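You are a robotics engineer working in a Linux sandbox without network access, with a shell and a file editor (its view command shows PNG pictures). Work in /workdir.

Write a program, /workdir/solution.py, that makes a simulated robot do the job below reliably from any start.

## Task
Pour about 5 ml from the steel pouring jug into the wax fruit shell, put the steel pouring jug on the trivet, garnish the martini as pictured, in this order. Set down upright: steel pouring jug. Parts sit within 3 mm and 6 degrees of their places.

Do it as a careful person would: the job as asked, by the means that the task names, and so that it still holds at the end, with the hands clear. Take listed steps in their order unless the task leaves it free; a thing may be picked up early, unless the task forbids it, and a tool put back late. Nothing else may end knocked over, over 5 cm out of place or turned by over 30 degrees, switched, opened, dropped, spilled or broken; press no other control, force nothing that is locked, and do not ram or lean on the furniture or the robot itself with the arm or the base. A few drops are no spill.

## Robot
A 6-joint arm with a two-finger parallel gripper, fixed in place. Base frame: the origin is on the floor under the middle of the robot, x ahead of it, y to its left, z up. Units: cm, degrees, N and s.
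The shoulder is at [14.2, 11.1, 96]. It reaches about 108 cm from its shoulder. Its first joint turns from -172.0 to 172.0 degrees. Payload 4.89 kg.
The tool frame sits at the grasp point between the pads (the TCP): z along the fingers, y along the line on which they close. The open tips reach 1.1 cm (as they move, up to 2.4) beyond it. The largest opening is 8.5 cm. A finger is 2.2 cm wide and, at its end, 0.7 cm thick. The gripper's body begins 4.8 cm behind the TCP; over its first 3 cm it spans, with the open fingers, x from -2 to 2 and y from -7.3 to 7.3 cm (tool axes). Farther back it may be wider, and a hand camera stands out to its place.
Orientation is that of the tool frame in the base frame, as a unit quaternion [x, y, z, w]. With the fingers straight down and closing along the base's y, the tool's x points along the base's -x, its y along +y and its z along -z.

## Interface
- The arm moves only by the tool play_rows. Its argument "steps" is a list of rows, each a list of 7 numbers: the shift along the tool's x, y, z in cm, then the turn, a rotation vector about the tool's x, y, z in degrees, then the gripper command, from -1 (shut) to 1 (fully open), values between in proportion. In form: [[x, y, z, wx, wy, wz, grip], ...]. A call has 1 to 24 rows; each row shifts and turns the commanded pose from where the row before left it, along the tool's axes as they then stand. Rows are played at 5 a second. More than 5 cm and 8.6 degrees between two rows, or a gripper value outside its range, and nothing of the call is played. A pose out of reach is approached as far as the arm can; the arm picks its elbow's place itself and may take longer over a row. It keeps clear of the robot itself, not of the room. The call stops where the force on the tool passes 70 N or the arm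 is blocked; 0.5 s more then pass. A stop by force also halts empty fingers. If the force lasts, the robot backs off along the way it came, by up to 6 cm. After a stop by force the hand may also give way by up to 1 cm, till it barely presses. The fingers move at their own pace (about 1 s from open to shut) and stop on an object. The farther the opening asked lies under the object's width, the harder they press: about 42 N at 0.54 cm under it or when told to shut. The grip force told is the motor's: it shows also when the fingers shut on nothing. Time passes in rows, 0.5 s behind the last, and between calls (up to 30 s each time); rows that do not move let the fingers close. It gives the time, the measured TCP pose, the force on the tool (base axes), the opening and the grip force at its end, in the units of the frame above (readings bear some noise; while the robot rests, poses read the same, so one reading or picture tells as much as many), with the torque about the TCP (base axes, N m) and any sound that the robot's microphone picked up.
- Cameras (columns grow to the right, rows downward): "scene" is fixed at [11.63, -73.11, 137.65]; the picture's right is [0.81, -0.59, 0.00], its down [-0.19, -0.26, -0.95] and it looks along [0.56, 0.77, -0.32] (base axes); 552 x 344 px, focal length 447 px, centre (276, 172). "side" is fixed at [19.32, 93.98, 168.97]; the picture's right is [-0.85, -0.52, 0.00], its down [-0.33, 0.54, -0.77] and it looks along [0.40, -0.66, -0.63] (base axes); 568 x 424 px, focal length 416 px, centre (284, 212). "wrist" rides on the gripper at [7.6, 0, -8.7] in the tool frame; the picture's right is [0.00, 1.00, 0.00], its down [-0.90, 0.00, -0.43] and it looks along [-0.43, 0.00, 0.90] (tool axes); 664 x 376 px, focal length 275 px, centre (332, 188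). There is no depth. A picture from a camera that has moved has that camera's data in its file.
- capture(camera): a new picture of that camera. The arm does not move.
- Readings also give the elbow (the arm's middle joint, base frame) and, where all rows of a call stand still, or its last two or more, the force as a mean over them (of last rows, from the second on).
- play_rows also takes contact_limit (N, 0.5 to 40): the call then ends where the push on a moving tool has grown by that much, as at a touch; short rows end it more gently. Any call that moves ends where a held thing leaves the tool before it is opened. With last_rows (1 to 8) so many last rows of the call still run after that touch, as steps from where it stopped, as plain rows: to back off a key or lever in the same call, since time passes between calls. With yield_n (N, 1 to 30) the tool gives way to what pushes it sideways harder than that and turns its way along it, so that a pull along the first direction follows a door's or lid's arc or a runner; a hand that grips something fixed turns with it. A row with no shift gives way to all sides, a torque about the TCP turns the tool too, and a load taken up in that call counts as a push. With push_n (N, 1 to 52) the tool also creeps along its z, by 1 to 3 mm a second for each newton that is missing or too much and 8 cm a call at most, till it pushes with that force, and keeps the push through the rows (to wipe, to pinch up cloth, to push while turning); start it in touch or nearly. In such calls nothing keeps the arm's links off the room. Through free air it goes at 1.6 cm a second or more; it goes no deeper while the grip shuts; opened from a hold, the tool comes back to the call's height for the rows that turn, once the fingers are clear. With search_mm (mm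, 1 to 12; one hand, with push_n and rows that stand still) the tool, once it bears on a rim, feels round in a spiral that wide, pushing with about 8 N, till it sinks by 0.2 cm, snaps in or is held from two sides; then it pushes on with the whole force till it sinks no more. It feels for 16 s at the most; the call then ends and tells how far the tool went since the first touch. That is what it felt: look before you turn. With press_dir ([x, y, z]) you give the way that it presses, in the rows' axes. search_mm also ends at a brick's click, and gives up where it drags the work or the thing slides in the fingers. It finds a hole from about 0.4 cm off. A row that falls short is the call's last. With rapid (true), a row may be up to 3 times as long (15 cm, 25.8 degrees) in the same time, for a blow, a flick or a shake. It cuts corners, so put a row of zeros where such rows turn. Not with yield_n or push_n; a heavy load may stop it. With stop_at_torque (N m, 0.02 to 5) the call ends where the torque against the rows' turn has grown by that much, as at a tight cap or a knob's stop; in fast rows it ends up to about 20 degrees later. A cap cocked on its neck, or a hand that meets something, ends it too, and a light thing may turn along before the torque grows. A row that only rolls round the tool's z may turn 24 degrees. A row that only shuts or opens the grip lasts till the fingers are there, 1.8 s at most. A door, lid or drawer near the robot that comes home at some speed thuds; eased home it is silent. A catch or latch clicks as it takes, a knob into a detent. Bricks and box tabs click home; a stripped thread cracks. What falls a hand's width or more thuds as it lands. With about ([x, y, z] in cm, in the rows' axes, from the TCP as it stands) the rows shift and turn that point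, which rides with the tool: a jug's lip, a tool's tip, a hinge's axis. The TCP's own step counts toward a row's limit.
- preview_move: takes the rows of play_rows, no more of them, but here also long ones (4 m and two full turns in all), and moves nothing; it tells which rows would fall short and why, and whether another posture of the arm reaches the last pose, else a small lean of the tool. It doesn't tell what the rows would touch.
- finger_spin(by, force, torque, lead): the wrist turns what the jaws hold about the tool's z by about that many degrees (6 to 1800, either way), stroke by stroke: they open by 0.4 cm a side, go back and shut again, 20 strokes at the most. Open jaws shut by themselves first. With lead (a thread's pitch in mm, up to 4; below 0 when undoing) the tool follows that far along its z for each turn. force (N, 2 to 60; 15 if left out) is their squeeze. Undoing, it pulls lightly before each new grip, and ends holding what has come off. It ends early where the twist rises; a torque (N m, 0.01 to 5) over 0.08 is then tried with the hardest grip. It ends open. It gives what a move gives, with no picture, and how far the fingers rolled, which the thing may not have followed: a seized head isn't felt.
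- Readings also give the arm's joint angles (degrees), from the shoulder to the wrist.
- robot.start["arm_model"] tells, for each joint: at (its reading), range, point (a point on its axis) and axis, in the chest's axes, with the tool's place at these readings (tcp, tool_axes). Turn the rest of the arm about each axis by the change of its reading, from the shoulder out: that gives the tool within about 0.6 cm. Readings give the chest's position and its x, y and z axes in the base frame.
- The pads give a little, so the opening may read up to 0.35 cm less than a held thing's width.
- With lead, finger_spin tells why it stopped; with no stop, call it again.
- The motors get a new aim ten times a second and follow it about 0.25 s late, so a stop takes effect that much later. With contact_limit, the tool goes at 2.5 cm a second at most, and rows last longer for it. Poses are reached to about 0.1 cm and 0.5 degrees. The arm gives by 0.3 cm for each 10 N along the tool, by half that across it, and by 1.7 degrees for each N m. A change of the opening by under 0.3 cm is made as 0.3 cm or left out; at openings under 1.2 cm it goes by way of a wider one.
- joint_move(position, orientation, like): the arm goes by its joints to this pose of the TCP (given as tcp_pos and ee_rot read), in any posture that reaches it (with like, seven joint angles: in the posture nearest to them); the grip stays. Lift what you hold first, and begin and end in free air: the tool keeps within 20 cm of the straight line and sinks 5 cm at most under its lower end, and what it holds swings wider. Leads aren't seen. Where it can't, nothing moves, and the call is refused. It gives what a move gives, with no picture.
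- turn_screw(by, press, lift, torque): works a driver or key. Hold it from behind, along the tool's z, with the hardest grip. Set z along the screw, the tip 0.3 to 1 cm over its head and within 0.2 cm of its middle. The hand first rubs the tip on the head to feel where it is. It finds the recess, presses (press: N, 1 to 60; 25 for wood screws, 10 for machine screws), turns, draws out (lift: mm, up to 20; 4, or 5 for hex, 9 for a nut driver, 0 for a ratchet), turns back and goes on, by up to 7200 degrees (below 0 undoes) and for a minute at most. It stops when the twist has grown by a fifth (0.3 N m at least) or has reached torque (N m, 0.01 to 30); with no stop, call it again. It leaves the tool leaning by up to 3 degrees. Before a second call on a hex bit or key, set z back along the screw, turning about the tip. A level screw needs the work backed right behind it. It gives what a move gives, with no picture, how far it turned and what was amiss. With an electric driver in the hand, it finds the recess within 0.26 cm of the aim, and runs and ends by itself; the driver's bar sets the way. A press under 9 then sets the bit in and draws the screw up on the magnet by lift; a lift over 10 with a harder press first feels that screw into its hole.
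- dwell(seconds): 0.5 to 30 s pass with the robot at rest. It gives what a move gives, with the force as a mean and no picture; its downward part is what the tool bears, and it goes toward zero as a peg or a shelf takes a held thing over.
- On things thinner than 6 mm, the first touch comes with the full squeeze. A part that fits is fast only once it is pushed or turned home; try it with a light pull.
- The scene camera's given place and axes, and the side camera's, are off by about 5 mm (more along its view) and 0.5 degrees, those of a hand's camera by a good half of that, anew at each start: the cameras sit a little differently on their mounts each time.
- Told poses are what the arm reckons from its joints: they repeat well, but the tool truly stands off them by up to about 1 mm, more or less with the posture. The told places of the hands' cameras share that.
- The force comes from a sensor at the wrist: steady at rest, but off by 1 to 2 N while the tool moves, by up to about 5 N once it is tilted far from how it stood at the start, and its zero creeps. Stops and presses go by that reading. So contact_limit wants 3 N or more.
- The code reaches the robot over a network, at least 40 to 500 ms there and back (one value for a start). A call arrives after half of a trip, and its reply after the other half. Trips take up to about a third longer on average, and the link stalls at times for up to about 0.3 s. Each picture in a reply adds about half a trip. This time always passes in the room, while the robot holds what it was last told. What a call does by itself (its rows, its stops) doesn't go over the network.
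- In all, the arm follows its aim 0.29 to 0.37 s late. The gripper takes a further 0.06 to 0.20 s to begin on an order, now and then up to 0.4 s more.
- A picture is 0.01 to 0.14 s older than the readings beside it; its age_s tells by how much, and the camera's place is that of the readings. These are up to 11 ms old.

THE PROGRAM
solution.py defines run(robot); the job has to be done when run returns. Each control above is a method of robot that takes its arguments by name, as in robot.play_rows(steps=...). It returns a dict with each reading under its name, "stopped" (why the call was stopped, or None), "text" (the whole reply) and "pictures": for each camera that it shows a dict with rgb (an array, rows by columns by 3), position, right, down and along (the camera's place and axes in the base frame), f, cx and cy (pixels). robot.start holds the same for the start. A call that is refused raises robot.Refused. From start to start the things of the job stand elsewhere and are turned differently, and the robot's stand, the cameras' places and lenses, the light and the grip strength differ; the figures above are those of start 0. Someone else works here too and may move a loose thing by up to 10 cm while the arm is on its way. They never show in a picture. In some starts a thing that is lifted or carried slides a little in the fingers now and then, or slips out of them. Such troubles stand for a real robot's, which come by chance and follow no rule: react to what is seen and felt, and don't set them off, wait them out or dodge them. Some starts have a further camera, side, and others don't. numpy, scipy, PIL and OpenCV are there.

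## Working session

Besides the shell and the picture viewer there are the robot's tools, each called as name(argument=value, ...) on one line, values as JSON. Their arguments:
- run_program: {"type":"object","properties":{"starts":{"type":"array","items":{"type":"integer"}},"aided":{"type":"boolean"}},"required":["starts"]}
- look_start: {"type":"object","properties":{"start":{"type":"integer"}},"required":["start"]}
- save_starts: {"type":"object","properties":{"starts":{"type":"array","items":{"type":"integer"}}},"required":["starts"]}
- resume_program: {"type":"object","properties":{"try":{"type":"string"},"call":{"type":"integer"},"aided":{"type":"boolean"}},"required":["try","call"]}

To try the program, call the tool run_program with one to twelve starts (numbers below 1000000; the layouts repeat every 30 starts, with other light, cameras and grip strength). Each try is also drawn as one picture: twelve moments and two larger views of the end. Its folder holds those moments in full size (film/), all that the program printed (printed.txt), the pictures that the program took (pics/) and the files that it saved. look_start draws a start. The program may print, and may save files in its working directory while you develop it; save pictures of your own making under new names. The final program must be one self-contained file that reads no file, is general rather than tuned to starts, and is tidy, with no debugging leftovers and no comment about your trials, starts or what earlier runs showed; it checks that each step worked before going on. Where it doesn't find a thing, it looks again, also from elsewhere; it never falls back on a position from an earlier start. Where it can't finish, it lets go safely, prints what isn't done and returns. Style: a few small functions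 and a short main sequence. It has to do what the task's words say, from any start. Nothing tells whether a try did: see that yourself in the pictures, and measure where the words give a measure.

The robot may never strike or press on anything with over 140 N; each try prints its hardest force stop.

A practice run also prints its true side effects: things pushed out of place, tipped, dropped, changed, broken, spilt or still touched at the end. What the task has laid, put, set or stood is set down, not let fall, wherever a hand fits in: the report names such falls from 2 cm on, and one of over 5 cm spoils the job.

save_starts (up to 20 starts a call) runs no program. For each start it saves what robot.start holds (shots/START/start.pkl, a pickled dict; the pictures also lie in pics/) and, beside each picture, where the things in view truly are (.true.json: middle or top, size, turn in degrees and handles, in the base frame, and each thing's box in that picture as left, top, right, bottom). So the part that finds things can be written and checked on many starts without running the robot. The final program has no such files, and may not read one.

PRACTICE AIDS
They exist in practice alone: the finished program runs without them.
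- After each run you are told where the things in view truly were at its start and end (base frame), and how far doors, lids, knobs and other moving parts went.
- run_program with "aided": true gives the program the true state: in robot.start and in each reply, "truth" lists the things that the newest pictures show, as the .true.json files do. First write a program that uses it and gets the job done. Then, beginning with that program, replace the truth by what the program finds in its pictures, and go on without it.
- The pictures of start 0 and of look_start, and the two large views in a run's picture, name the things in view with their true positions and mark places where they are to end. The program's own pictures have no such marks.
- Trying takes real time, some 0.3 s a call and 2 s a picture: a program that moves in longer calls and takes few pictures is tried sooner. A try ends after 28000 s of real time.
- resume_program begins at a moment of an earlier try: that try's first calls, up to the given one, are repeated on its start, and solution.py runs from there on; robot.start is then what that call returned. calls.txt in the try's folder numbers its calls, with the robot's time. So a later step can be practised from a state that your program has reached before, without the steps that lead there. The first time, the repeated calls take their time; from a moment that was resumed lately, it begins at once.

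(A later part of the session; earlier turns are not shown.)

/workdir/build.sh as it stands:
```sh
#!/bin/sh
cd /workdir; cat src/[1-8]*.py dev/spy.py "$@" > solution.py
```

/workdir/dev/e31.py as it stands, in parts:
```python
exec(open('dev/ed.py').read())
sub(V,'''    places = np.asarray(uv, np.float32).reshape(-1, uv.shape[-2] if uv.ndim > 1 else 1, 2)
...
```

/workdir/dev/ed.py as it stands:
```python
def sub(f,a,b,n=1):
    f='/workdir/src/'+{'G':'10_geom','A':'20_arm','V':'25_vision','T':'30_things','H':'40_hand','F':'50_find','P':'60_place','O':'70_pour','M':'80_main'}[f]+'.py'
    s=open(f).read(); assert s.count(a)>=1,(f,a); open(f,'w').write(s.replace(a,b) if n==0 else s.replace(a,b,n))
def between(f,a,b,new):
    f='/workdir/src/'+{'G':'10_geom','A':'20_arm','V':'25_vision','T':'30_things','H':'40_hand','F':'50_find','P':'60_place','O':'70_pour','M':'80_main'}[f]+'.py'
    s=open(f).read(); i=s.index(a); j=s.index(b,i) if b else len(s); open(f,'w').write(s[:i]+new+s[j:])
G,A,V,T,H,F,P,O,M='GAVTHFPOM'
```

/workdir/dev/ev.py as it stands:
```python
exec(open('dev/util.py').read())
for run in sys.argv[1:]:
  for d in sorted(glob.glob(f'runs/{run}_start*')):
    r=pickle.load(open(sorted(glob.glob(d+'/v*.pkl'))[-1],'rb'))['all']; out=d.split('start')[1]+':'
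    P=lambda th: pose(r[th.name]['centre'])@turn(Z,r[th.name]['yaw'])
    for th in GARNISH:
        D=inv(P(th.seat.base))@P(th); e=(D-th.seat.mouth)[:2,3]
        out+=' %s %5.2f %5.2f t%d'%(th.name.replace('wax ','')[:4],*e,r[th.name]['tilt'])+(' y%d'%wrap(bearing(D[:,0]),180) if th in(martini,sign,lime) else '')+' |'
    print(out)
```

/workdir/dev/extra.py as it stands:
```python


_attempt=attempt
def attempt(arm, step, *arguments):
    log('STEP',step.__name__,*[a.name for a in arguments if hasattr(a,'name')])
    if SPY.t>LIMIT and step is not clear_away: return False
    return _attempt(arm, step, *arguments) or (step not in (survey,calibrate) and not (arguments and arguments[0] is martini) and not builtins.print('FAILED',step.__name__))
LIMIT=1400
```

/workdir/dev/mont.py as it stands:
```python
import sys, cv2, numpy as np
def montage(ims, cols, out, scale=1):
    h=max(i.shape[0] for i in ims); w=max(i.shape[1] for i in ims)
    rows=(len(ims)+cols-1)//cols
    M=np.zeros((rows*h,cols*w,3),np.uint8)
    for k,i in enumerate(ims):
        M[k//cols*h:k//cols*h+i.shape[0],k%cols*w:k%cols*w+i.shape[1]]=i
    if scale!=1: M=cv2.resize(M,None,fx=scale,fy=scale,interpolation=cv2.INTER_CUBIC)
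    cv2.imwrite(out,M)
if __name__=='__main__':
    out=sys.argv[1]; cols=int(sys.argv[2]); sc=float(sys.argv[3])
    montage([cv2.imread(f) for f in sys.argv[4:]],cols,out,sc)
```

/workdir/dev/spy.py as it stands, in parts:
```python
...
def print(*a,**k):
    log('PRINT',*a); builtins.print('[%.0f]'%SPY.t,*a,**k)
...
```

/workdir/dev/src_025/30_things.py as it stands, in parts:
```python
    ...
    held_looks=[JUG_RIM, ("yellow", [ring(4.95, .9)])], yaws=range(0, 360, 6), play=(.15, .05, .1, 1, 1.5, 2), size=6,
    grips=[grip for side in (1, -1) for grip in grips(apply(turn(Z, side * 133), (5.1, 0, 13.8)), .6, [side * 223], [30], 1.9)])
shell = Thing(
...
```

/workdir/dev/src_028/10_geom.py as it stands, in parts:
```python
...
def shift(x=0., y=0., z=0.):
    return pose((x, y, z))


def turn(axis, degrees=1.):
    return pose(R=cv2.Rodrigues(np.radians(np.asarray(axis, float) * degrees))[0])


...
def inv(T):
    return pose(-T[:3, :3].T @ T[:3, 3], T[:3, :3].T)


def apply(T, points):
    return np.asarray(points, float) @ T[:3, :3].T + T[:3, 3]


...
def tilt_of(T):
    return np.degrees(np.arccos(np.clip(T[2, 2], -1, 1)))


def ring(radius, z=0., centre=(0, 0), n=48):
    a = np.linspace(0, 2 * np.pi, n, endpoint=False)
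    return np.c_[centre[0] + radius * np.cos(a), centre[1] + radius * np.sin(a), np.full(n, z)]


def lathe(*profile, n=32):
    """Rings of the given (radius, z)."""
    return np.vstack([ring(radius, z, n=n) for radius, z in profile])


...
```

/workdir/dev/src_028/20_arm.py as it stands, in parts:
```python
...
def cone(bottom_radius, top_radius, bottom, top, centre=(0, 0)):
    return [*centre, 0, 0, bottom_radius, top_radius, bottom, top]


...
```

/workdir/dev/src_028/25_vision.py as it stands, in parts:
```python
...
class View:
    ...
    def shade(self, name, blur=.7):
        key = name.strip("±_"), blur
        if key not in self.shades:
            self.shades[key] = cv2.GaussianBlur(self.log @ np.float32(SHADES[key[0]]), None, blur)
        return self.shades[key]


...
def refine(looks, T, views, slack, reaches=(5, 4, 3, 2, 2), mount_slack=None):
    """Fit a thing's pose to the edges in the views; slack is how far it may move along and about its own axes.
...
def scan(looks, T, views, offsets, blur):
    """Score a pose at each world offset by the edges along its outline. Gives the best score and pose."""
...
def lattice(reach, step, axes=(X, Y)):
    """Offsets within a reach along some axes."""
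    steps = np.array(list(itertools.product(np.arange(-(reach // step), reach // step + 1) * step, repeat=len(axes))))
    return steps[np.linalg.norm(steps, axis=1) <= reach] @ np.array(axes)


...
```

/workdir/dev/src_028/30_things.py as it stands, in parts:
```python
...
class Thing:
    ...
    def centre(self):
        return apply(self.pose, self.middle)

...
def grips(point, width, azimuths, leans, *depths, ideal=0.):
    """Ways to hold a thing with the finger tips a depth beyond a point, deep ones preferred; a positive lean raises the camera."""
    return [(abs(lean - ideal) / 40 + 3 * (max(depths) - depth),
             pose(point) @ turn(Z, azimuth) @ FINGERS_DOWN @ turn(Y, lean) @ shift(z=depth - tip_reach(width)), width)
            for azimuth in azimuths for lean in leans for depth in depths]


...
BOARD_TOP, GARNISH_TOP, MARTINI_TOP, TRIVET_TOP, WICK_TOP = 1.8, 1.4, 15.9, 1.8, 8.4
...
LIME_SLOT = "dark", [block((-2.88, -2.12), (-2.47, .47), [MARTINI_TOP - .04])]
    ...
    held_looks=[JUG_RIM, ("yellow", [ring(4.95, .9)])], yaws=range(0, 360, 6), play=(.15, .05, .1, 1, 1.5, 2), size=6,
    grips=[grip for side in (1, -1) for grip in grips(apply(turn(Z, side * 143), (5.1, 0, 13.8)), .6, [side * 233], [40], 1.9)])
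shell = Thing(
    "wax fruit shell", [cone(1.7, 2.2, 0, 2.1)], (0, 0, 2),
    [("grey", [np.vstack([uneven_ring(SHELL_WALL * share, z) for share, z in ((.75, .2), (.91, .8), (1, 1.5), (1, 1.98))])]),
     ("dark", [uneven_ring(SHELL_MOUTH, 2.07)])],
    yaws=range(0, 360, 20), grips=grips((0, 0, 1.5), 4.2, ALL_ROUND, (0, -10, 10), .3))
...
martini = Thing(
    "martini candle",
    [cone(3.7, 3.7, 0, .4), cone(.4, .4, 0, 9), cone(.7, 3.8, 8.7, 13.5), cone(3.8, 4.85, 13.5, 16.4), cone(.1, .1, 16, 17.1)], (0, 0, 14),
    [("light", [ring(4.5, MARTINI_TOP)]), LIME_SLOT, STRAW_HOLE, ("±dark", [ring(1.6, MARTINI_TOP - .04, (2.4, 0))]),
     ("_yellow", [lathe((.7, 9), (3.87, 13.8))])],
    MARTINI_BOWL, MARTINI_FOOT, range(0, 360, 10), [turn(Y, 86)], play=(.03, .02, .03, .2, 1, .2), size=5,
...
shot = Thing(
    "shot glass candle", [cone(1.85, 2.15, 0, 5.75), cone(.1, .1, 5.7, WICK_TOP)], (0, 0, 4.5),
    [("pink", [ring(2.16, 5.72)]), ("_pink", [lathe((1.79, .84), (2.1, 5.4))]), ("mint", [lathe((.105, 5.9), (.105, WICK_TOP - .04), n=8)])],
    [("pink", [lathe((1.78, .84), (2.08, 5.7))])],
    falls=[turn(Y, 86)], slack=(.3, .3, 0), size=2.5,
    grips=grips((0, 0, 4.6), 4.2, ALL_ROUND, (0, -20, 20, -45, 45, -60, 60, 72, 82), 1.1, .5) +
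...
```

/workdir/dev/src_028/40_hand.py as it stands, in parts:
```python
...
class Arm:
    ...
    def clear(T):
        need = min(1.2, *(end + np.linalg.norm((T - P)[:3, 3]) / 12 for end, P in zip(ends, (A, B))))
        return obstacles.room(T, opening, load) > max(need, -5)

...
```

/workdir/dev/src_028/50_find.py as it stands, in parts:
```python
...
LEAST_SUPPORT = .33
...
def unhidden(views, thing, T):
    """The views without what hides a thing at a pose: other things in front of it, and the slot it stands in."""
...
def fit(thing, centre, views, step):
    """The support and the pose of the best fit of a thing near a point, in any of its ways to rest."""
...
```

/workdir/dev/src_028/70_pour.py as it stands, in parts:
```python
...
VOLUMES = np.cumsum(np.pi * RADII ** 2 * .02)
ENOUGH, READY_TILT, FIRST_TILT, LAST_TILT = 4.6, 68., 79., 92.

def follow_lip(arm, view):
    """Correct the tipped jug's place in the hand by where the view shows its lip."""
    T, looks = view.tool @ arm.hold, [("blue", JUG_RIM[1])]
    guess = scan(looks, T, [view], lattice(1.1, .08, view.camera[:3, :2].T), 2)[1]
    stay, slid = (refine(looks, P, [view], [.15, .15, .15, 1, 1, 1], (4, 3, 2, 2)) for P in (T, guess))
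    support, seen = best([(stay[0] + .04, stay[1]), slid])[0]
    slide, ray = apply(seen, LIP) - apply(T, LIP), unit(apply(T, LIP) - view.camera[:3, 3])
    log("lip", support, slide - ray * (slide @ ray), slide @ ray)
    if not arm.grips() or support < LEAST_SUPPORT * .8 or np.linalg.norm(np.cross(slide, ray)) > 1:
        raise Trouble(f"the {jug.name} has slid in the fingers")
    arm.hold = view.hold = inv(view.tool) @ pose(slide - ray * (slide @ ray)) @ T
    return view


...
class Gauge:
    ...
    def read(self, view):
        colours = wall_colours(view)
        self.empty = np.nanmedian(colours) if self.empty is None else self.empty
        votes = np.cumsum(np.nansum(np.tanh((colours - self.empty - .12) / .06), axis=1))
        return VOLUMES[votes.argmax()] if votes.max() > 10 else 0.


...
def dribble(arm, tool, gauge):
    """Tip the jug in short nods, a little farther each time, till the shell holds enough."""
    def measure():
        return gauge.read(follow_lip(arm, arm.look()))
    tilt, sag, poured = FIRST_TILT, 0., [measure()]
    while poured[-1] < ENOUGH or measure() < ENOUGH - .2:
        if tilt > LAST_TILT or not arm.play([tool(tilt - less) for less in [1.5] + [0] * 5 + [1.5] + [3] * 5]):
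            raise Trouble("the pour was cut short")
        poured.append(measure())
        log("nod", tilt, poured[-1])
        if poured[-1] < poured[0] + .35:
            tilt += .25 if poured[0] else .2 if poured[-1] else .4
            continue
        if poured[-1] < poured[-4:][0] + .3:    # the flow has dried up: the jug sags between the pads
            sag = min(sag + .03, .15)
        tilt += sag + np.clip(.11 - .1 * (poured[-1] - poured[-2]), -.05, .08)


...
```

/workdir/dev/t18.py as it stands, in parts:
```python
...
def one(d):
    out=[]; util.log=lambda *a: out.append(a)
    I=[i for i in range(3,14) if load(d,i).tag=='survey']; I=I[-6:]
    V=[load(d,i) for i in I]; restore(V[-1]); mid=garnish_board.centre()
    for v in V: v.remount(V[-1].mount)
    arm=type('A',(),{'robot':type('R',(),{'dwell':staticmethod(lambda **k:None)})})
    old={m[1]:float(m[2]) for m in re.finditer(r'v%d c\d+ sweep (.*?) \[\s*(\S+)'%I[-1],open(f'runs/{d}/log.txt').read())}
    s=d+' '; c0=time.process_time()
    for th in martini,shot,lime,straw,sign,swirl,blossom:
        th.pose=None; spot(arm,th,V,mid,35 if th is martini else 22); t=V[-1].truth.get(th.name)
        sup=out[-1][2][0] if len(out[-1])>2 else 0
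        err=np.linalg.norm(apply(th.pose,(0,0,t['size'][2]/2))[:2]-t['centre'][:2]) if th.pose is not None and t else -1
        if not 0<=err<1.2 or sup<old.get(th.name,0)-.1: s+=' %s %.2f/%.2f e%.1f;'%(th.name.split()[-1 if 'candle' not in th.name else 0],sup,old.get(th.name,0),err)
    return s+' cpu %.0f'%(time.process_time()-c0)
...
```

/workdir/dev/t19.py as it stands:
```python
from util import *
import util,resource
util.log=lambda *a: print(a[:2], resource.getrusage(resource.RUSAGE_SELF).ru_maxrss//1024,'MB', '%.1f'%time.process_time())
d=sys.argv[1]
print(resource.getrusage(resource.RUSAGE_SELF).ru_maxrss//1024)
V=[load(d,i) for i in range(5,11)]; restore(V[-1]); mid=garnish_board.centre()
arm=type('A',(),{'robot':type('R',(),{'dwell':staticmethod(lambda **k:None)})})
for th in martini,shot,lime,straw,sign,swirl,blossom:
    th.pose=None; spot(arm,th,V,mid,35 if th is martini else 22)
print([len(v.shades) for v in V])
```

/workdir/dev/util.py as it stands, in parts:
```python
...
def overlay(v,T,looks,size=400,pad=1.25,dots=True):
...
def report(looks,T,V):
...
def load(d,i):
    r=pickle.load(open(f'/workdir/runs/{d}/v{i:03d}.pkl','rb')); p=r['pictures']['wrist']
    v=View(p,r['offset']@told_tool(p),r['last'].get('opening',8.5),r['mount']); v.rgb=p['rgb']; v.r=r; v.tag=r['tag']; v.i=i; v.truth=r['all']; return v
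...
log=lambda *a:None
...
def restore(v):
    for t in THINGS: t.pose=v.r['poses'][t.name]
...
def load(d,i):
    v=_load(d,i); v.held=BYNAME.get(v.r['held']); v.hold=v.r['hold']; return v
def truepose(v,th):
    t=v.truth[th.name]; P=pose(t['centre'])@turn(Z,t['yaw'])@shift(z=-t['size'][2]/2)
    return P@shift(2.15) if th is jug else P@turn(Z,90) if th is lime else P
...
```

View /workdir/dev/o.png

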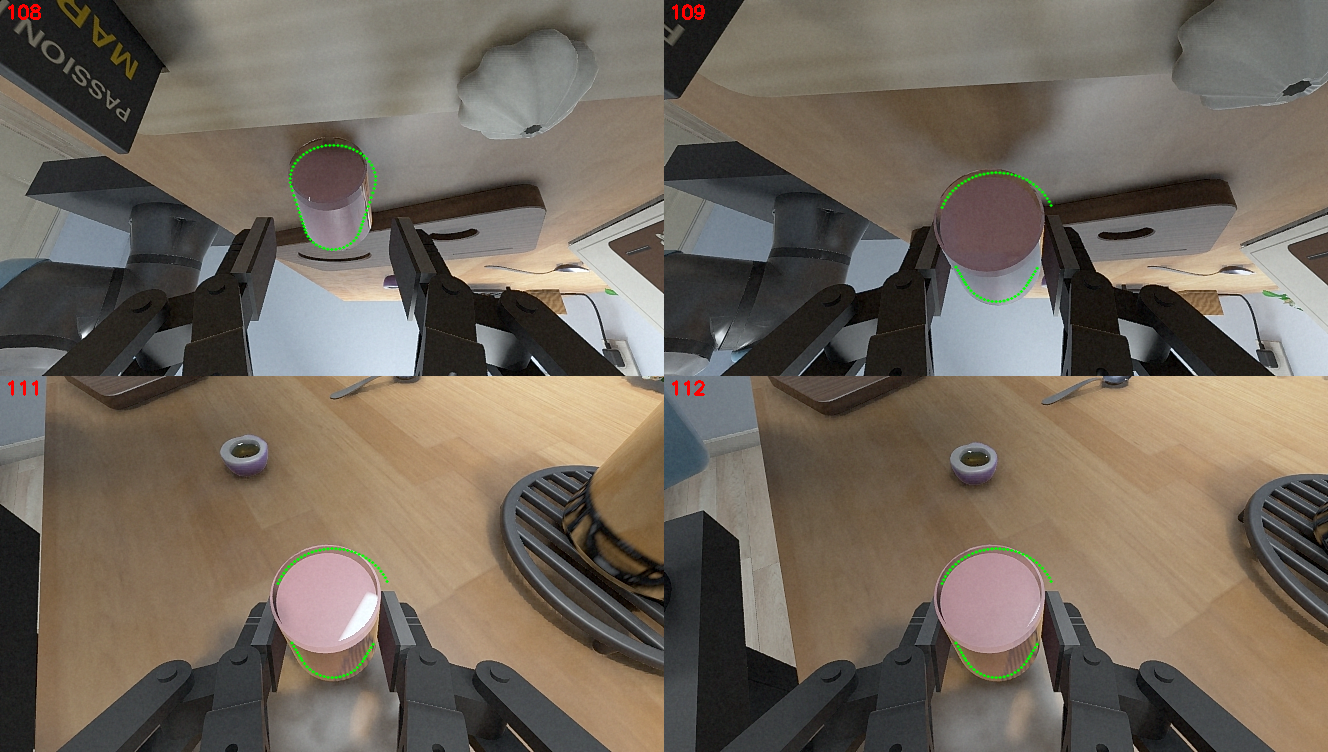

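```bash
cd /workdir && cat > dev/e32.py <<'EOF'
exec(open('dev/ed.py').read())
sub(V,'''        if key not in self.shades:
''','''        if key not in self.shades:
            if len(self.shades) > 7:
                self.shades.clear()
''')
sub(T,'grips(apply(turn(Z, side * 143), (5.1, 0, 13.8)), .6, [side * 233], [40], 1.9)','grips(apply(turn(Z, side * 133), (5.1, 0, 13.8)), .6, [side * 223], [30], 1.9)')
EOF
python dev/e32.py; grep -l -E "inspect shot glass candle [0-9.]+ \[.*\] ([89][0-9]|1[0-9][0-9])\." runs/0{17,19,20,21,22,23,24,25,28}_start*/log.txt | while read f; do echo $f $(grep -E "inspect shot glass candle [0-9.]+ \[.*\] ([6-9][0-9]|1[0-9][0-9])\." $f | awk '{print $2,$8,$NF}' | head -4 | tr '\n' ';'); done
```

```text
runs/017_start4/log.txt v62 0.65 87.67;
runs/019_start26/log.txt v80 0.67 86.90;
runs/020_start26/log.txt v43 0.78 86.58;
runs/021_start3/log.txt v118 0.20 90.81;
runs/021_start4/log.txt v69 0.66 86.68;
runs/021_start8/log.txt v70 0.64 86.50;v73 0.69 84.44;
runs/023_start34/log.txt v71 0.68 86.76;
runs/023_start55/log.txt v72 0.64 86.49;
runs/023_start59/log.txt v132 0.12 86.68;v138 0.49 86.56;v149 0.60 88.95;
runs/025_start38/log.txt v81 0.59 84.10;
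runs/025_start40/log.txt v111 0.07 84.69;
runs/025_start43/log.txt v114 0.16 80.66;v120 0.59 87.39;
runs/028_start64/log.txt v105 0.52 98.43;v155 0.44 96.82;v205 0.47 96.21;v277 0.44 95.39;
```

```bash
cd /workdir && cat > dev/t22.py <<'EOF'
from util import *
import util
cases=[('017_start4',62),('019_start26',80),('020_start26',43),('021_start8',70),('023_start34',71),('023_start55',72),('023_start59',138),('023_start59',149),('025_start38',81),('025_start43',120),('028_start64',105),('028_start64',155),('028_start64',205),('028_start64',277)]
body=shot.side_looks[0]; wick=shot.looks[2]
variants={'body':[body],'wick':[body,wick],'_wick':[body,('_mint',wick[1])],'_light':[body,('_light',wick[1])],'glass':[body,('_mint',wick[1]),('±light',[lathe((1.8,0),(1.8,.05))])]}
ims=[]
for d,i in cases:
    V=[load(d,k) for k in (i-2,i-1,i)]; restore(V[-1]); t=V[-1].truth[shot.name]; s=f'{d} {i} '
    sup,T=fit(shot,shot.centre(),V,.36); c=apply(T,(0,0,4.2))
    F=T@shift(z=3.27)@turn(X,180)@shift(z=-3.27)
    if np.linalg.norm(apply(F,(0,0,4.2))-t['centre'])<np.linalg.norm(c-t['centre']): T,F=F,T; s+='WRONG '
    W=list(unhidden(V,shot,T))
    for n,L in variants.items():
        r=[refine(L,P,W,[.4,.4,.4,6,6,0],(7,5,4,3,2,2)) for P in (T,F)]
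        s+=' %s %.2f/%.2f'%(n,r[0][0],r[1][0])
        if n=='_wick': ims.append(overlay(V[1],r[0][1],L,260))
    print(s,'tilts %.0f %.0f'%(tilt_of(r[0][1]),tilt_of(r[1][1])),flush=True)
cv2.imwrite('dev/o.png',np.vstack([np.hstack((ims+[ims[0]])[k:k+5]) for k in (0,5,10)]))
EOF
OMP_NUM_THREADS=1 python dev/t22.py
```

```text
017_start4 62  body 0.70/0.47 wick 0.61/0.31 _wick 0.61/0.42 _light 0.67/0.35 glass 0.54/0.27 tilts 86 93
019_start26 80  body 0.70/0.40 wick 0.63/0.31 _wick 0.66/0.34 _light 0.71/0.33 glass 0.54/0.24 tilts 87 97
020_start26 43  body 0.82/0.53 wick 0.72/0.43 _wick 0.71/0.46 _light 0.77/0.47 glass 0.63/0.30 tilts 86 95
021_start8 70  body 0.68/0.44 wick 0.59/0.35 _wick 0.59/0.40 _light 0.67/0.34 glass 0.54/0.29 tilts 86 96
023_start34 71  body 0.70/0.37 wick 0.57/0.33 _wick 0.58/0.32 _light 0.60/0.32 glass 0.51/0.23 tilts 87 96
023_start55 72  body 0.67/0.45 wick 0.56/0.35 _wick 0.60/0.35 _light 0.61/0.29 glass 0.56/0.23 tilts 86 94
023_start59 138 WRONG  body 0.06/0.10 wick 0.02/0.10 _wick 0.02/0.10 _light 0.04/0.10 glass 0.02/0.07 tilts 90 87
023_start59 149  body 0.60/0.39 wick 0.50/0.33 _wick 0.50/0.35 _light 0.57/0.34 glass 0.46/0.31 tilts 88 93
025_start38 81  body 0.59/0.36 wick 0.55/0.31 _wick 0.57/0.32 _light 0.62/0.32 glass 0.48/0.24 tilts 86 96
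025_start43 120 WRONG  body 0.10/0.10 wick 0.08/0.08 _wick 0.08/0.08 _light 0.09/0.09 glass 0.09/0.07 tilts 100 82
028_start64 105 WRONG  body 0.71/0.54 wick 0.61/0.42 _wick 0.66/0.42 _light 0.67/0.42 glass 0.66/0.36 tilts 86 99
028_start64 155 WRONG  body 0.73/0.46 wick 0.62/0.34 _wick 0.68/0.36 _light 0.68/0.36 glass 0.61/0.32 tilts 87 97
028_start64 205 WRONG  body 0.75/0.47 wick 0.64/0.36 _wick 0.69/0.36 _light 0.71/0.37 glass 0.70/0.33 tilts 87 99
028_start64 277 WRONG  body 0.80/0.46 wick 0.72/0.38 _wick 0.72/0.40 _light 0.78/0.40 glass 0.64/0.31 tilts 87 96
```

View /workdir/dev/o.png

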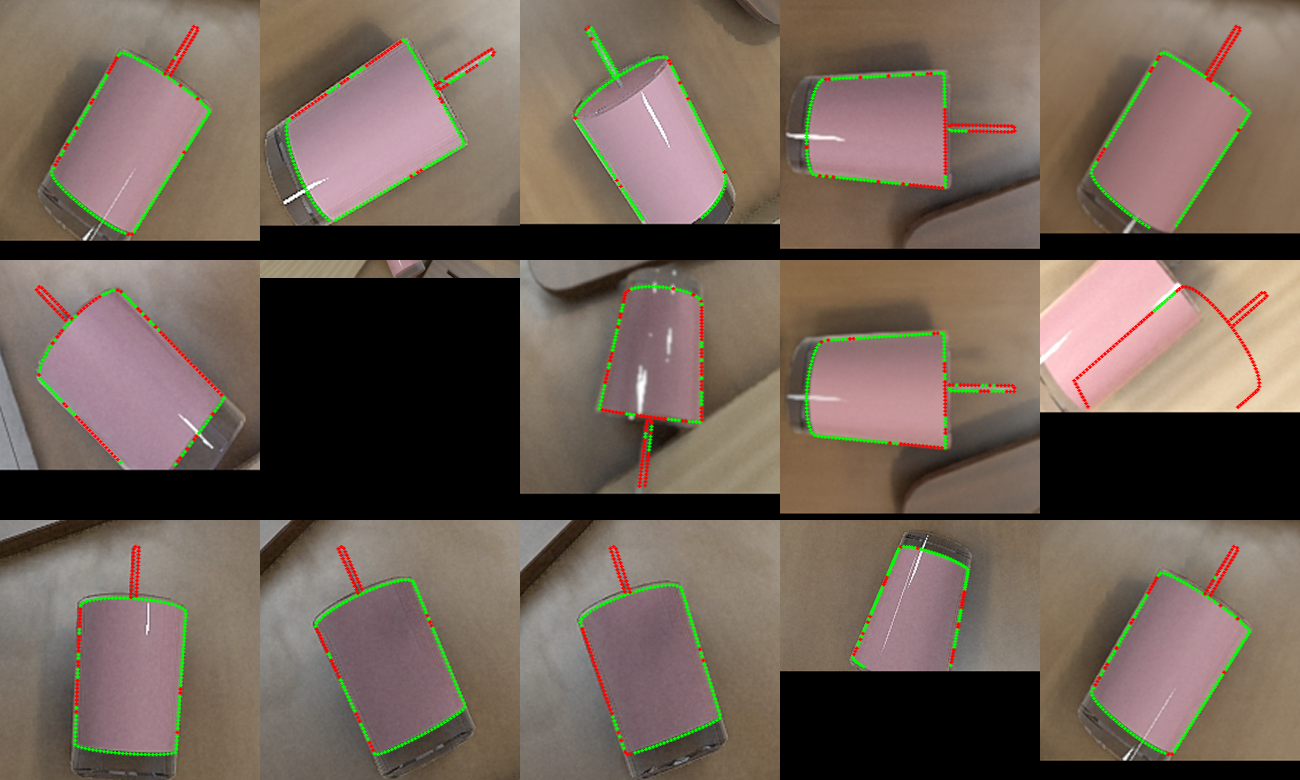

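```bash
cd /workdir && cat > dev/e33.py <<'EOF'
exec(open('dev/ed.py').read())
sub(T,'cone(.1, .1, 5.7, WICK_TOP)], (0, 0, 4.5),','cone(.1, .1, 5.7, WICK_TOP)], (0, 0, 3.3),')
EOF
python dev/e33.py; sed -i "s/^variants=.*/variants={'_wick':[body]}/" dev/t22.py; OMP_NUM_THREADS=1 python dev/t22.py; OMP_NUM_THREADS=1 python dev/t19.py 028_start72; grep -n "\.middle\|centre()" src/*.py | cut -c1-150
```

```text
017_start4 62  _wick 0.70/0.45 tilts 88 98
019_start26 80  _wick 0.68/0.42 tilts 87 98
020_start26 43  _wick 0.82/0.53 tilts 87 95
021_start8 70  _wick 0.66/0.45 tilts 85 96
023_start34 71  _wick 0.69/0.37 tilts 87 97
023_start55 72  _wick 0.65/0.44 tilts 87 97
023_start59 138  _wick 0.10/0.06 tilts 85 95
023_start59 149  _wick 0.61/0.42 tilts 89 93
025_start38 81  _wick 0.61/0.36 tilts 84 96
025_start43 120  _wick 0.10/0.10 tilts 88 91
028_start64 105  _wick 0.71/0.39 tilts 86 96
028_start64 155  _wick 0.69/0.42 tilts 86 97
028_start64 205  _wick 0.75/0.43 tilts 87 96
028_start64 277  _wick 0.80/0.40 tilts 87 93
94
('sweep', 'martini candle') 188 MB 11.1
('sweep', 'shot glass candle') 188 MB 14.6
('sweep', 'wax lime slice') 188 MB 16.7
('sweep', 'striped wax straw') 188 MB 36.7
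('sweep', 'name sign') 188 MB 40.7
('sweep', 'wax cream swirl') 188 MB 44.4
('sweep', 'wax jasmine blossom') 188 MB 77.5
[6, 1, 6, 6, 6, 1]
src/30_things.py:41:        return apply(self.pose, self.middle)
src/50_find.py:19:    centre = apply(T, thing.middle)
src/50_find.py:35:        poses = [rested(thing, pose(centre) @ R @ inv(pose(thing.middle))) for R in turns]
src/50_find.py:47:    if thing.side_looks and apply(inv(thing.pose), views[-1].camera[:3, 3])[2] < thing.middle[2] + 3:
src/50_find.py:64:        poses = [R @ inv(pose(thing.middle)) for R in turns[::2 if len(turns) < 30 else 3]]
src/50_find.py:78:            centre = apply(T, thing.middle)
src/50_find.py:83:    log("sweep", thing.name, *[np.r_[s, apply(T, thing.middle)] for s, T in best(found, 2)])
src/50_find.py:89:    centre, distance = apply(T, thing.middle), 11 + 2.1 * thing.size
src/50_find.py:94:        support, found = best([(support, found), fit(thing, apply(found, thing.middle), views, distance / 45)])[0]
src/50_find.py:96:    as_expected = thing.sure and np.linalg.norm(apply(found, thing.middle) - centre) < .8
src/50_find.py:108:    last = along_table(ROW.get(thing, ROW[garnish_board])) if thing.pose is None else np.r_[thing.centre()[:2], TABLE]
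src/50_find.py:125:    stayed = thing in GARNISH and thing.pose is not None and fit(thing, thing.centre(), views, .39)
src/50_find.py:144:             for view in views_from(arm, viewpoints(arm, board.centre(), 24, CLOSE[::2], board, (azimuth, azimuth + 30)))]
src/50_find.py:168:    middle = garnish_board.centre()
src/50_find.py:180:    spot(arm, leaflet, views, leaflet.centre(), 10)
src/60_place.py:37:        T = thing.pose @ pose(thing.middle) @ turn(Y, roll) @ inv(pose(thing.middle))
src/60_place.py:239:    if np.linalg.norm(thing.centre() - apply(seat.pose(), thing.middle)) < 2:
src/60_place.py:242:        placed_well = np.linalg.norm(apply(D, thing.middle) - thing.middle) < (.5 if seat.depth else 1.2)
src/60_place.py:245:        log("seated", thing.name, apply(D, thing.middle) - thing.middle, tilt_of(D), wrap(bearing(D[:, 0]), seat.period))
src/60_place.py:268:        lying = turn(Z, 180 - bearing(thing.falls[0][:, 2])) @ thing.falls[0] @ inv(pose(thing.middle))
src/70_pour.py:64:                options.append((-abs(wrap(heading - bearing(shell.centre() - jug.centre()))), grip, width, side, heading))
```

```bash
cd /workdir && python dev/ev.py 028 2>&1 | cut -c1-330; grep -v -E " lip | nod |steered|note " runs/028_start84/log.txt | awk '$1>=1090' | cut -c1-170; grep -E "martini" runs/028_start81/log.txt | cut -c1-170
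```

```text
44: mart -0.01  0.05 t0 y0 | shot  0.00 -0.09 t0 | crea -0.06 -0.08 t0 | jasm -40.02 23.67 t65 | name -31.85  6.82 t0 y-24 | stri -8.57 13.37 t0 | lime -29.42  9.96 t0 y-24 | frui 24.08 -8.62 t0 |
64: mart  0.04  0.02 t0 y1 | shot -27.13 -42.13 t179 | crea -1.68 -65.33 t0 | jasm 10.63 46.98 t43 | name -5.57 30.44 t0 y67 | stri 24.32 13.31 t0 | lime 18.55 39.38 t0 y66 | frui -5.78 -27.86 t0 |
66: mart 22.73 -42.20 t0 y-83 | shot  8.15 -21.12 t0 | crea  1.85 -23.10 t30 | jasm 24.41 -22.15 t0 | name 12.82 -14.44 t0 y-56 | stri 17.31  7.06 t0 | lime  9.67 -10.74 t0 y26 | frui 55.19 21.75 t0 |
71: mart -0.05 -0.04 t0 y-2 | shot -0.05  0.04 t0 | crea  0.00  0.00 t0 | jasm -0.02  0.17 t5 | name  0.06  0.05 t0 y0 | stri  0.08  0.03 t0 | lime  0.03 -0.05 t0 y1 | frui  0.07 -0.03 t0 |
72: mart 10.99 33.70 t0 y13 | shot  3.90 20.06 t0 | crea -5.46 18.54 t34 | jasm -12.65 30.33 t43 | name -15.41 24.23 t0 y-88 | stri  1.60 -19.59 t0 | lime -8.97  4.35 t0 y79 | frui -21.19 -53.19 t0 |
76: mart -32.39 -9.41 t0 y37 | shot -27.70 -14.94 t0 | crea  8.92  4.54 t0 | jasm -15.16 -10.90 t43 | name -27.06 -14.30 t0 y8 | stri -17.62  2.91 t0 | lime  6.48 11.68 t0 y-29 | frui -52.49 25.50 t0 |
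77: mart -5.45 44.71 t86 y64 | shot -9.29 13.38 t0 | crea  5.66 -10.01 t41 | jasm -12.13 30.16 t0 | name -17.75 21.37 t0 y-83 | stri 18.90 26.25 t0 | lime 13.98  7.49 t0 y33 | frui 50.55 40.94 t0 |
79: mart  1.22 -32.01 t0 y-74 | shot -5.37 -22.07 t0 | crea  8.49 13.58 t0 | jasm  9.84 -27.00 t0 | name  2.45 -17.86 t0 y-86 | stri 10.97 -3.13 t0 | lime -7.99 -10.91 t0 y-12 | frui 43.49 -13.24 t0 |
81: mart  0.10  0.10 t0 y-3 | shot  0.03 -0.08 t0 | crea  0.06  0.08 t0 | jasm -0.07 -0.00 t0 | name -0.04 -0.15 t0 y0 | stri -0.14  0.04 t0 | lime -0.01 -0.03 t0 y1 | frui -0.02  0.06 t0 |
83: mart  6.51 -36.77 t0 y-1 | shot -3.68 -18.25 t0 | crea -8.34 -15.30 t43 | jasm 14.14 -16.81 t65 | name  0.73 -12.46 t0 y-78 | stri 10.79 -19.88 t0 | lime -7.03 -2.64 t0 y-77 | frui  5.57 -59.84 t0 |
84: mart -0.01 -0.06 t0 y-1 | shot -0.05 -0.01 t0 | crea -0.00 -0.10 t0 | jasm -0.09 -0.04 t0 | name -0.04 -0.01 t0 y0 | stri  0.03  0.01 t0 | lime  0.08  0.00 t0 y1 | frui -0.02  0.05 t0 |
86: mart -31.99 14.67 t0 y-32 | shot -15.82 10.19 t86 | crea 14.61 -5.16 t33 | jasm -43.87  1.79 t65 | name -33.31  3.34 t0 y-15 | stri -14.94 -11.92 t0 | lime -1.44 11.82 t0 y17 | frui -59.66 -11.44 t0 |
1095 v194 c515 refit martini candle 0.69 [ 0.   -0.01  0.   -0.   -0.    0.81] 3
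1101 v194 c517 sounded wax lime slice 0.09
1111 v195 c522 lowered wax lime slice [0. 0.] left -0.02 [ 0.   -0.05] [ 0.7 -0.2  0.9]
1120 v198 c530 inspect wax lime slice 0.68 [ 0.02 -0.13  0.02] 1.07
1120 v198 c530 refit martini candle 0.61 [-0.01 -0.09  0.   -0.   -0.    0.3 ] 3
1120 v198 c530 seated wax lime slice [ 0.15  0.13 -0.  ] 1.07 -2.48
1120 v198 c530 STEP assemble wax fruit shell
1128 v201 c536 inspect wax fruit shell 0.76 [0.01 0.   0.  ] 0.00
1128 v201 c536 plan wax fruit shell 0.72 [  -0.    -0.    -3.4   -0.    -0.  -120. ] [  4.2 195. ]
1134 v203 c541 refit wax fruit shell 0.78 [-0.02  0.01  0.   -0.    0.   -1.04] 2
1140 v203 c543 gripped wax fruit shell [-0.01  0.05 -0.04 -0.1  -0.13  0.04] 4.25 20.70 [-0.2  0.1  2.7]
1141 v203 c544 lifted 4.25 20.80 [ 0.6 -0.6  0. ]
1158 v207 c553 refit martini candle 0.59 [-0.03 -0.02  0.   -0.   -0.   -0.41] 3
1166 v207 c556 lowered wax fruit shell [0. 0.] left 0.10 [-0.03 -0.  ] [0.5 0.4 0.9]
1176 v210 c564 inspect wax fruit shell 0.40 [ 0.04 -0.04 -0.1 ] 0.00
1176 v210 c564 refit martini candle 0.22 [-0.37 -0.01  0.   -0.   -0.    0.21] 3
1176 v210 c564 PRINT the martini candle is not where it was
1185 v213 c570 inspect martini candle 0.23 [ 0.3  -0.09  0.  ] 0.00
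1196 v216 c576 sweep martini candle [  0.4   49.14   9.42 105.23] [  0.38  49.14   9.42 105.23]
1209 v219 c582 inspect martini candle 0.29 [ 0.04 -0.   -0.  ] 0.00
1217 v222 c588 inspect martini candle 0.23 [ 0.3  -0.07 -0.  ] 0.00
1227 v225 c594 sweep martini candle [  0.36  49.16   9.37 105.23] [  0.31  49.15   9.37 105.23]
1241 v228 c600 inspect martini candle 0.23 [ 0.28 -0.03 -0.  ] 0.00
1251 v231 c606 sweep martini candle [  0.27  49.2    9.3  105.23] [ 0.16 50.4  20.75 95.36]
1265 v234 c612 sweep martini candle [  0.22  49.54   9.27 105.23] [  0.18  49.78   8.27 105.23]
1280 v237 c618 sweep martini candle [  0.2   49.11  10.01 105.23] [ 0.15 54.65 14.6  96.62]
1295 v240 c624 sweep martini candle [  0.37  49.06   9.51 105.23] [  0.36  48.93   9.73 105.23]
1307 v243 c630 inspect martini candle 0.29 [0.1  0.02 0.  ] 0.00
1317 v246 c636 inspect martini candle 0.39 [ 0.22 -0.29  0.  ] 0.00
1327 v249 c642 inspect wax fruit shell 0.43 [-0.01 -0.    0.  ] 0.00
1327 v249 c642 refit martini candle 0.26 [-0.33 -0.05 -0.   -0.   -0.   -3.16] 3
1327 v249 c642 seated wax fruit shell [ 0.31  0.32 -0.  ] 0.00 40.74
1327 v249 c642 STEP clear_away
1331 v249 c643 PRINT Done.
  59 v10 c27 sweep martini candle [  0.51  71.46  54.54 105.4 ] [ 0.18 54.96 42.11 95.13]
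 180 v13 c39 inspect martini candle 0.57 [ 0.07 -0.02  0.  ] 0.00
 525 v78 c197 inspect martini candle 0.68 [-0.03 -0.02 -0.  ] 0.00
 525 v78 c197 STEP assemble martini candle
 535 v81 c203 inspect martini candle 0.68 [0.03 0.03 0.  ] 0.00
 535 v81 c203 plan martini candle 1.30 [  0.56  -0.56  -6.42 -24.3  -58.65 -40.43] [0.76 0.  ]
 548 v83 c208 refit martini candle 0.24 [-0.06 -0.21  0.   -0.   -0.   -0.  ] 2
 554 v83 c210 gripped martini candle [ 0.02 -0.04 -0.05 -0.17 -0.05 -0.08] 0.77 23.10 [-3.7  0.2  2.9]
 557 v84 c212 hold martini candle 0.70 [-0.1   0.   -0.02 -0.03 -0.71  0.05]
 582 v87 c221 hold martini candle 0.69 [ 0.03  0.02 -0.01  0.07  0.38 -0.15]
 588 v87 c223 sounded martini candle 0.14
 608 v87 c230 lowered martini candle [0. 0.] left 0.02 [ 0.03 -0.03] [ 4.5 -0.1 -1.1]
 623 v90 c238 inspect martini candle 0.69 [ 0.03 -0.   -0.03] 0.00
 623 v90 c238 seated martini candle [-0.02 -0.1   0.  ] 0.00 3.58
 623 v90 c238 plan martini candle 0.18 [  0.68  -0.4   -6.42 -16.22 -60.52 -26.99] [0.76 0.  ]
 636 v93 c245 refit martini candle 0.52 [-0.03 -0.05 -0.   -0.   -0.   -0.  ] 3
 643 v93 c247 gripped martini candle [-0.01  0.05 -0.01 -0.1   0.09 -0.1 ] 0.77 22.70 [ 3.8 -0.8  0.3]
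 646 v94 c249 hold martini candle 0.69 [ 0.04  0.   -0.02 -0.01 -0.83  0.01]
 656 v97 c255 hold martini candle 0.64 [ 0.    0.01 -0.02  0.01  0.12 -0.02]
 662 v97 c257 sounded martini candle 0.12
 682 v97 c264 lowered martini candle [0. 0.] left 0.03 [ 0.03 -0.06] [ 3.8 -0.8  0.1]
 696 v100 c272 inspect martini candle 0.68 [ 0.04 -0.03 -0.04] 0.00
 696 v100 c272 seated martini candle [0.01 0.01 0.  ] 0.00 -2.07
1053 v160 c445 refit martini candle 0.71 [-0.01 -0.04  0.   -0.   -0.   -0.57] 3
1079 v164 c459 refit martini candle 0.68 [ 0.01 -0.1   0.   -0.   -0.    0.47] 3
1111 v168 c474 refit martini candle 0.63 [ 0.02 -0.    0.   -0.   -0.    0.1 ] 3
1149 v177 c496 refit martini candle 0.77 [ 0.03  0.04  0.   -0.   -0.   -0.04] 2
1180 v181 c511 refit martini candle 0.61 [-0.02 -0.06  0.   -0.   -0.    0.71] 3
1227 v190 c534 refit martini candle 0.79 [-0.01  0.01  0.   -0.   -0.    0.01] 3
1248 v193 c545 refit martini candle 0.72 [0.02 0.   0.   0.   0.   0.16] 3
```

```bash
cd /workdir && cat > dev/t23.py <<'EOF'
from util import *
d='028_start84'; ims=[]
for I in (205,206,207),(208,209,210):
    V=[load(d,i) for i in I]; restore(V[-1]); T=truepose(V[-1],martini)
    if I[0]==208: shell.pose=truepose(V[-1],shell)
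    W=list(unhidden(V,martini,T))
    ims.append(np.hstack([overlay(w,T,martini.looks,420) for w in W])); print(refine(martini.looks,T,W,[.2,.2,0,0,0,2])[0]); report(martini.looks,T,W)
cv2.imwrite('dev/o.png',np.vstack(ims))
EOF
python dev/t23.py; grep -h -B1 "seated wax fruit shell" runs/02[358]_start*/log.txt | grep refit | awk '{print $7}' | sort | tr '\n' ' '
```

```text
0.6065649530187543
    light at [-0.  -0.  15.9] shift [ 0.016 -0.065  0.063] grow -0.007 support 0.57 rms 0.20
    ±dark at [ 2.4   0.   15.86] shift [0.038 0.03  0.015] grow -0.011 support 0.58 rms 0.24
0.36694171531423586
    light at [-0.  -0.  15.9] shift [ 0.02  -0.05   0.101] grow -0.020 support 0.38 rms 0.17
0.26 0.28 0.36 0.36 0.37 0.45 0.45 0.48 0.49 0.51 0.52 0.53 0.57 0.59 0.59 0.59 0.61 0.62 0.68 0.69 0.72 0.75 0.75 0.80 
```

View /workdir/dev/o.png

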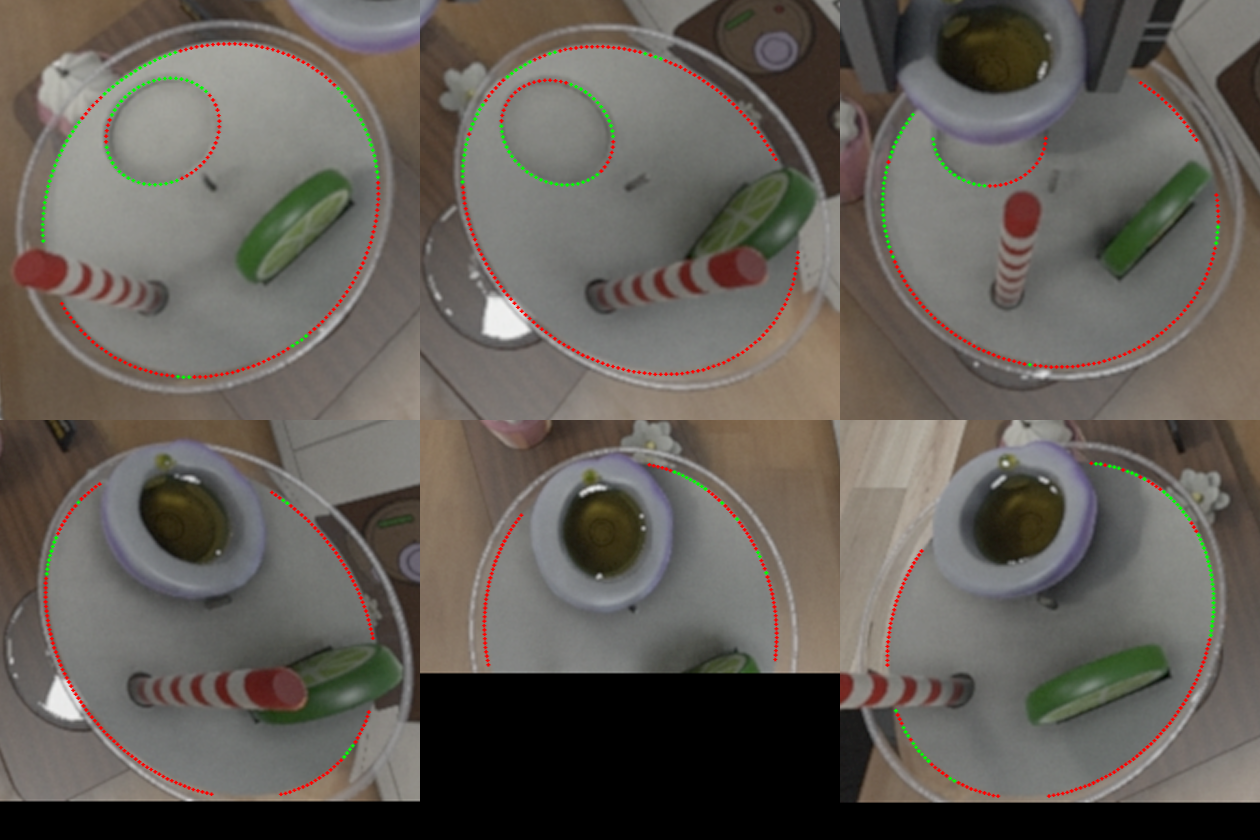

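```bash
cd /workdir && cat > dev/t24.py <<'EOF'
from util import *
import re,multiprocessing as mp
rest=martini.looks[1:]
R=[ring(4.5,MARTINI_TOP)]
var={'light':[('light',R)],'pale':[('pale',R)],'grey':[('grey',R)],'steel':[('steel',R)],'l+g':[('light',R),('grey',R)],'l+p':[('light',R),('pale',R)]}
def one(a):
    d,i,n,kind=a
    V=[load(d,k) for k in range(i-n+1,i+1)]; restore(V[-1])
    if martini.name not in V[-1].truth or V[-1].truth[martini.name].get('tilt',0)>3: return None
    T=truepose(V[-1],martini)
    if apply(inv(T),V[-1].camera[:3,3])[2]<17: return None
    W=list(unhidden(V,martini,T)); out=[]
    for L in var.values():
        L=L+rest; G=scan(L,shift(.12,-.1)@T,W,lattice(.46,.15),2)[1]; s,P=refine(L,G,W,[.2,.2,0,0,0,2]); out.append([s,np.linalg.norm((P-T)[:2,3])])
    return kind,d,out
jobs=[]
for f in sorted(glob.glob('runs/02[358]_start*/log.txt')):
    t=open(f).read(); d=f.split('/')[1]
    m=re.search(r'v(\d+) c\d+ refit martini.* (\d)\n.*seated wax fruit',t)
    if m: jobs.append((d,int(m[1]),int(m[2]),'end'))
    m=re.search(r'STEP assemble martini candle\n.* v(\d+) c\d+ inspect martini',t)
    if m: jobs.append((d,int(m[1]),3,'start'))
    m=re.search(r'v(\d+) c\d+ refit martini.* (\d)\n.*sounded striped',t)
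    if m: jobs.append((d,int(m[1]),int(m[2]),'straw'))
with mp.Pool(2) as p: res=[r for r in p.map(one,jobs) if r]
for kind in 'start','straw','end':
    A=np.array([r[2] for r in res if r[0]==kind]); print(kind,len(A))
    for k,n in enumerate(var): print('  %-6s support min %.2f p10 %.2f med %.2f  err med %.2f p90 %.2f max %.2f'%(n,A[:,k,0].min(),np.percentile(A[:,k,0],10),np.median(A[:,k,0]),np.median(A[:,k,1]),np.percentile(A[:,k,1],90),A[:,k,1].max()))
EOF
time OMP_NUM_THREADS=1 python dev/t24.py
```

```text
start 24
  light  support min 0.38 p10 0.45 med 0.59  err med 0.08 p90 0.12 max 0.16
  pale   support min 0.42 p10 0.48 med 0.59  err med 0.08 p90 0.13 max 0.16
  grey   support min 0.43 p10 0.47 med 0.59  err med 0.07 p90 0.13 max 0.17
  steel  support min 0.20 p10 0.27 med 0.37  err med 0.07 p90 0.12 max 0.18
  l+g    support min 0.41 p10 0.46 med 0.60  err med 0.07 p90 0.13 max 0.17
  l+p    support min 0.40 p10 0.45 med 0.60  err med 0.08 p90 0.13 max 0.16
straw 25
  light  support min 0.53 p10 0.60 med 0.69  err med 0.06 p90 0.14 max 0.21
  pale   support min 0.52 p10 0.62 med 0.69  err med 0.06 p90 0.14 max 0.22
  grey   support min 0.48 p10 0.56 med 0.67  err med 0.06 p90 0.14 max 0.25
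  steel  support min 0.24 p10 0.26 med 0.35  err med 0.09 p90 0.20 max 0.32
  l+g    support min 0.59 p10 0.63 med 0.69  err med 0.06 p90 0.14 max 0.22
  l+p    support min 0.59 p10 0.63 med 0.71  err med 0.06 p90 0.14 max 0.21
end 24
  light  support min 0.26 p10 0.32 med 0.57  err med 0.07 p90 0.28 max 0.33
  pale   support min 0.43 p10 0.44 med 0.60  err med 0.06 p90 0.11 max 0.17
  grey   support min 0.44 p10 0.47 med 0.60  err med 0.06 p90 0.11 max 0.18
  steel  support min 0.05 p10 0.09 med 0.24  err med 0.09 p90 0.49 max 0.73
  l+g    support min 0.38 p10 0.48 med 0.60  err med 0.06 p90 0.11 max 0.17
  l+p    support min 0.24 p10 0.44 med 0.62  err med 0.06 p90 0.15 max 0.33
real	0m19.347s
user	0m35.627s
sys	0m0.950s
```

```bash
cd /workdir && cat > dev/e34.py <<'EOF'
exec(open('dev/ed.py').read())
sub(T,'[("light", [ring(4.5, MARTINI_TOP)]), LIME_SLOT','[("pale", [ring(4.5, MARTINI_TOP)]), LIME_SLOT')
sub(O,'4.6, 68., 79., 92.','4.6, 68., 79., 96.')
sub(O,'support < LEAST_SUPPORT * .8 or','support < LEAST_SUPPORT * .6 or')
sub(O,'''        if poured[-1] < poured[-4:][0] + .3:    # the flow has dried up: the jug sags between the pads
            sag = min(sag + .03, .15)
''','''        dried_up = poured[-1] < poured[-4:][0] + .3    # as when the jug sags between the pads
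        sag = min(sag + .04, .2) if dried_up else sag * .6
''')
EOF
python dev/e34.py; sed -i 's/for th in martini,shot,lime,straw,sign,swirl,blossom:/for th in martini,shot:/' dev/t18.py; OMP_NUM_THREADS=1 python dev/t18.py 025;  OMP_NUM_THREADS=1 python dev/t18.py 023; OMP_NUM_THREADS=1 timeout 400 python dev/mock2.py 0 3 4 8 2>&1 | tail -12
```

```text
025_start30  cpu 10
025_start31  cpu 14
025_start32  cpu 26
025_start33  cpu 7
025_start35  cpu 7
025_start37  cpu 23
025_start38  cpu 19
025_start39  cpu 24
025_start40  shot 0.44/0.57 e0.1; cpu 23
025_start43  cpu 25
025_start44  cpu 10
025_start45  cpu 8
023_start34  cpu 23
023_start36  cpu 11
023_start41  cpu 15
023_start42  cpu 13
023_start46  cpu 8
023_start48  cpu 10
023_start49  cpu 13
023_start51  shot 0.50/0.61 e0.1; cpu 11
023_start53  cpu 11
023_start55  cpu 11
023_start58  cpu 20
023_start59  cpu 25
start 0 t 514 pics 161 cpu 13 !Done.
start 3 t 507 pics 161 cpu 11 !Done.
start 4 t 608 pics 182 cpu 16 !Done.
start 8 t 549 pics 167 cpu 17 !Done.
```

```bash
cd /workdir && ./build.sh dev/extra.py && rm -rf dev/src_029 && cp -r src dev/src_029 && sed -i 's/^LIMIT=1400/LIMIT=1700/' solution.py dev/extra.py && python -c "import solution" && echo ok
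```

```text
ok
```

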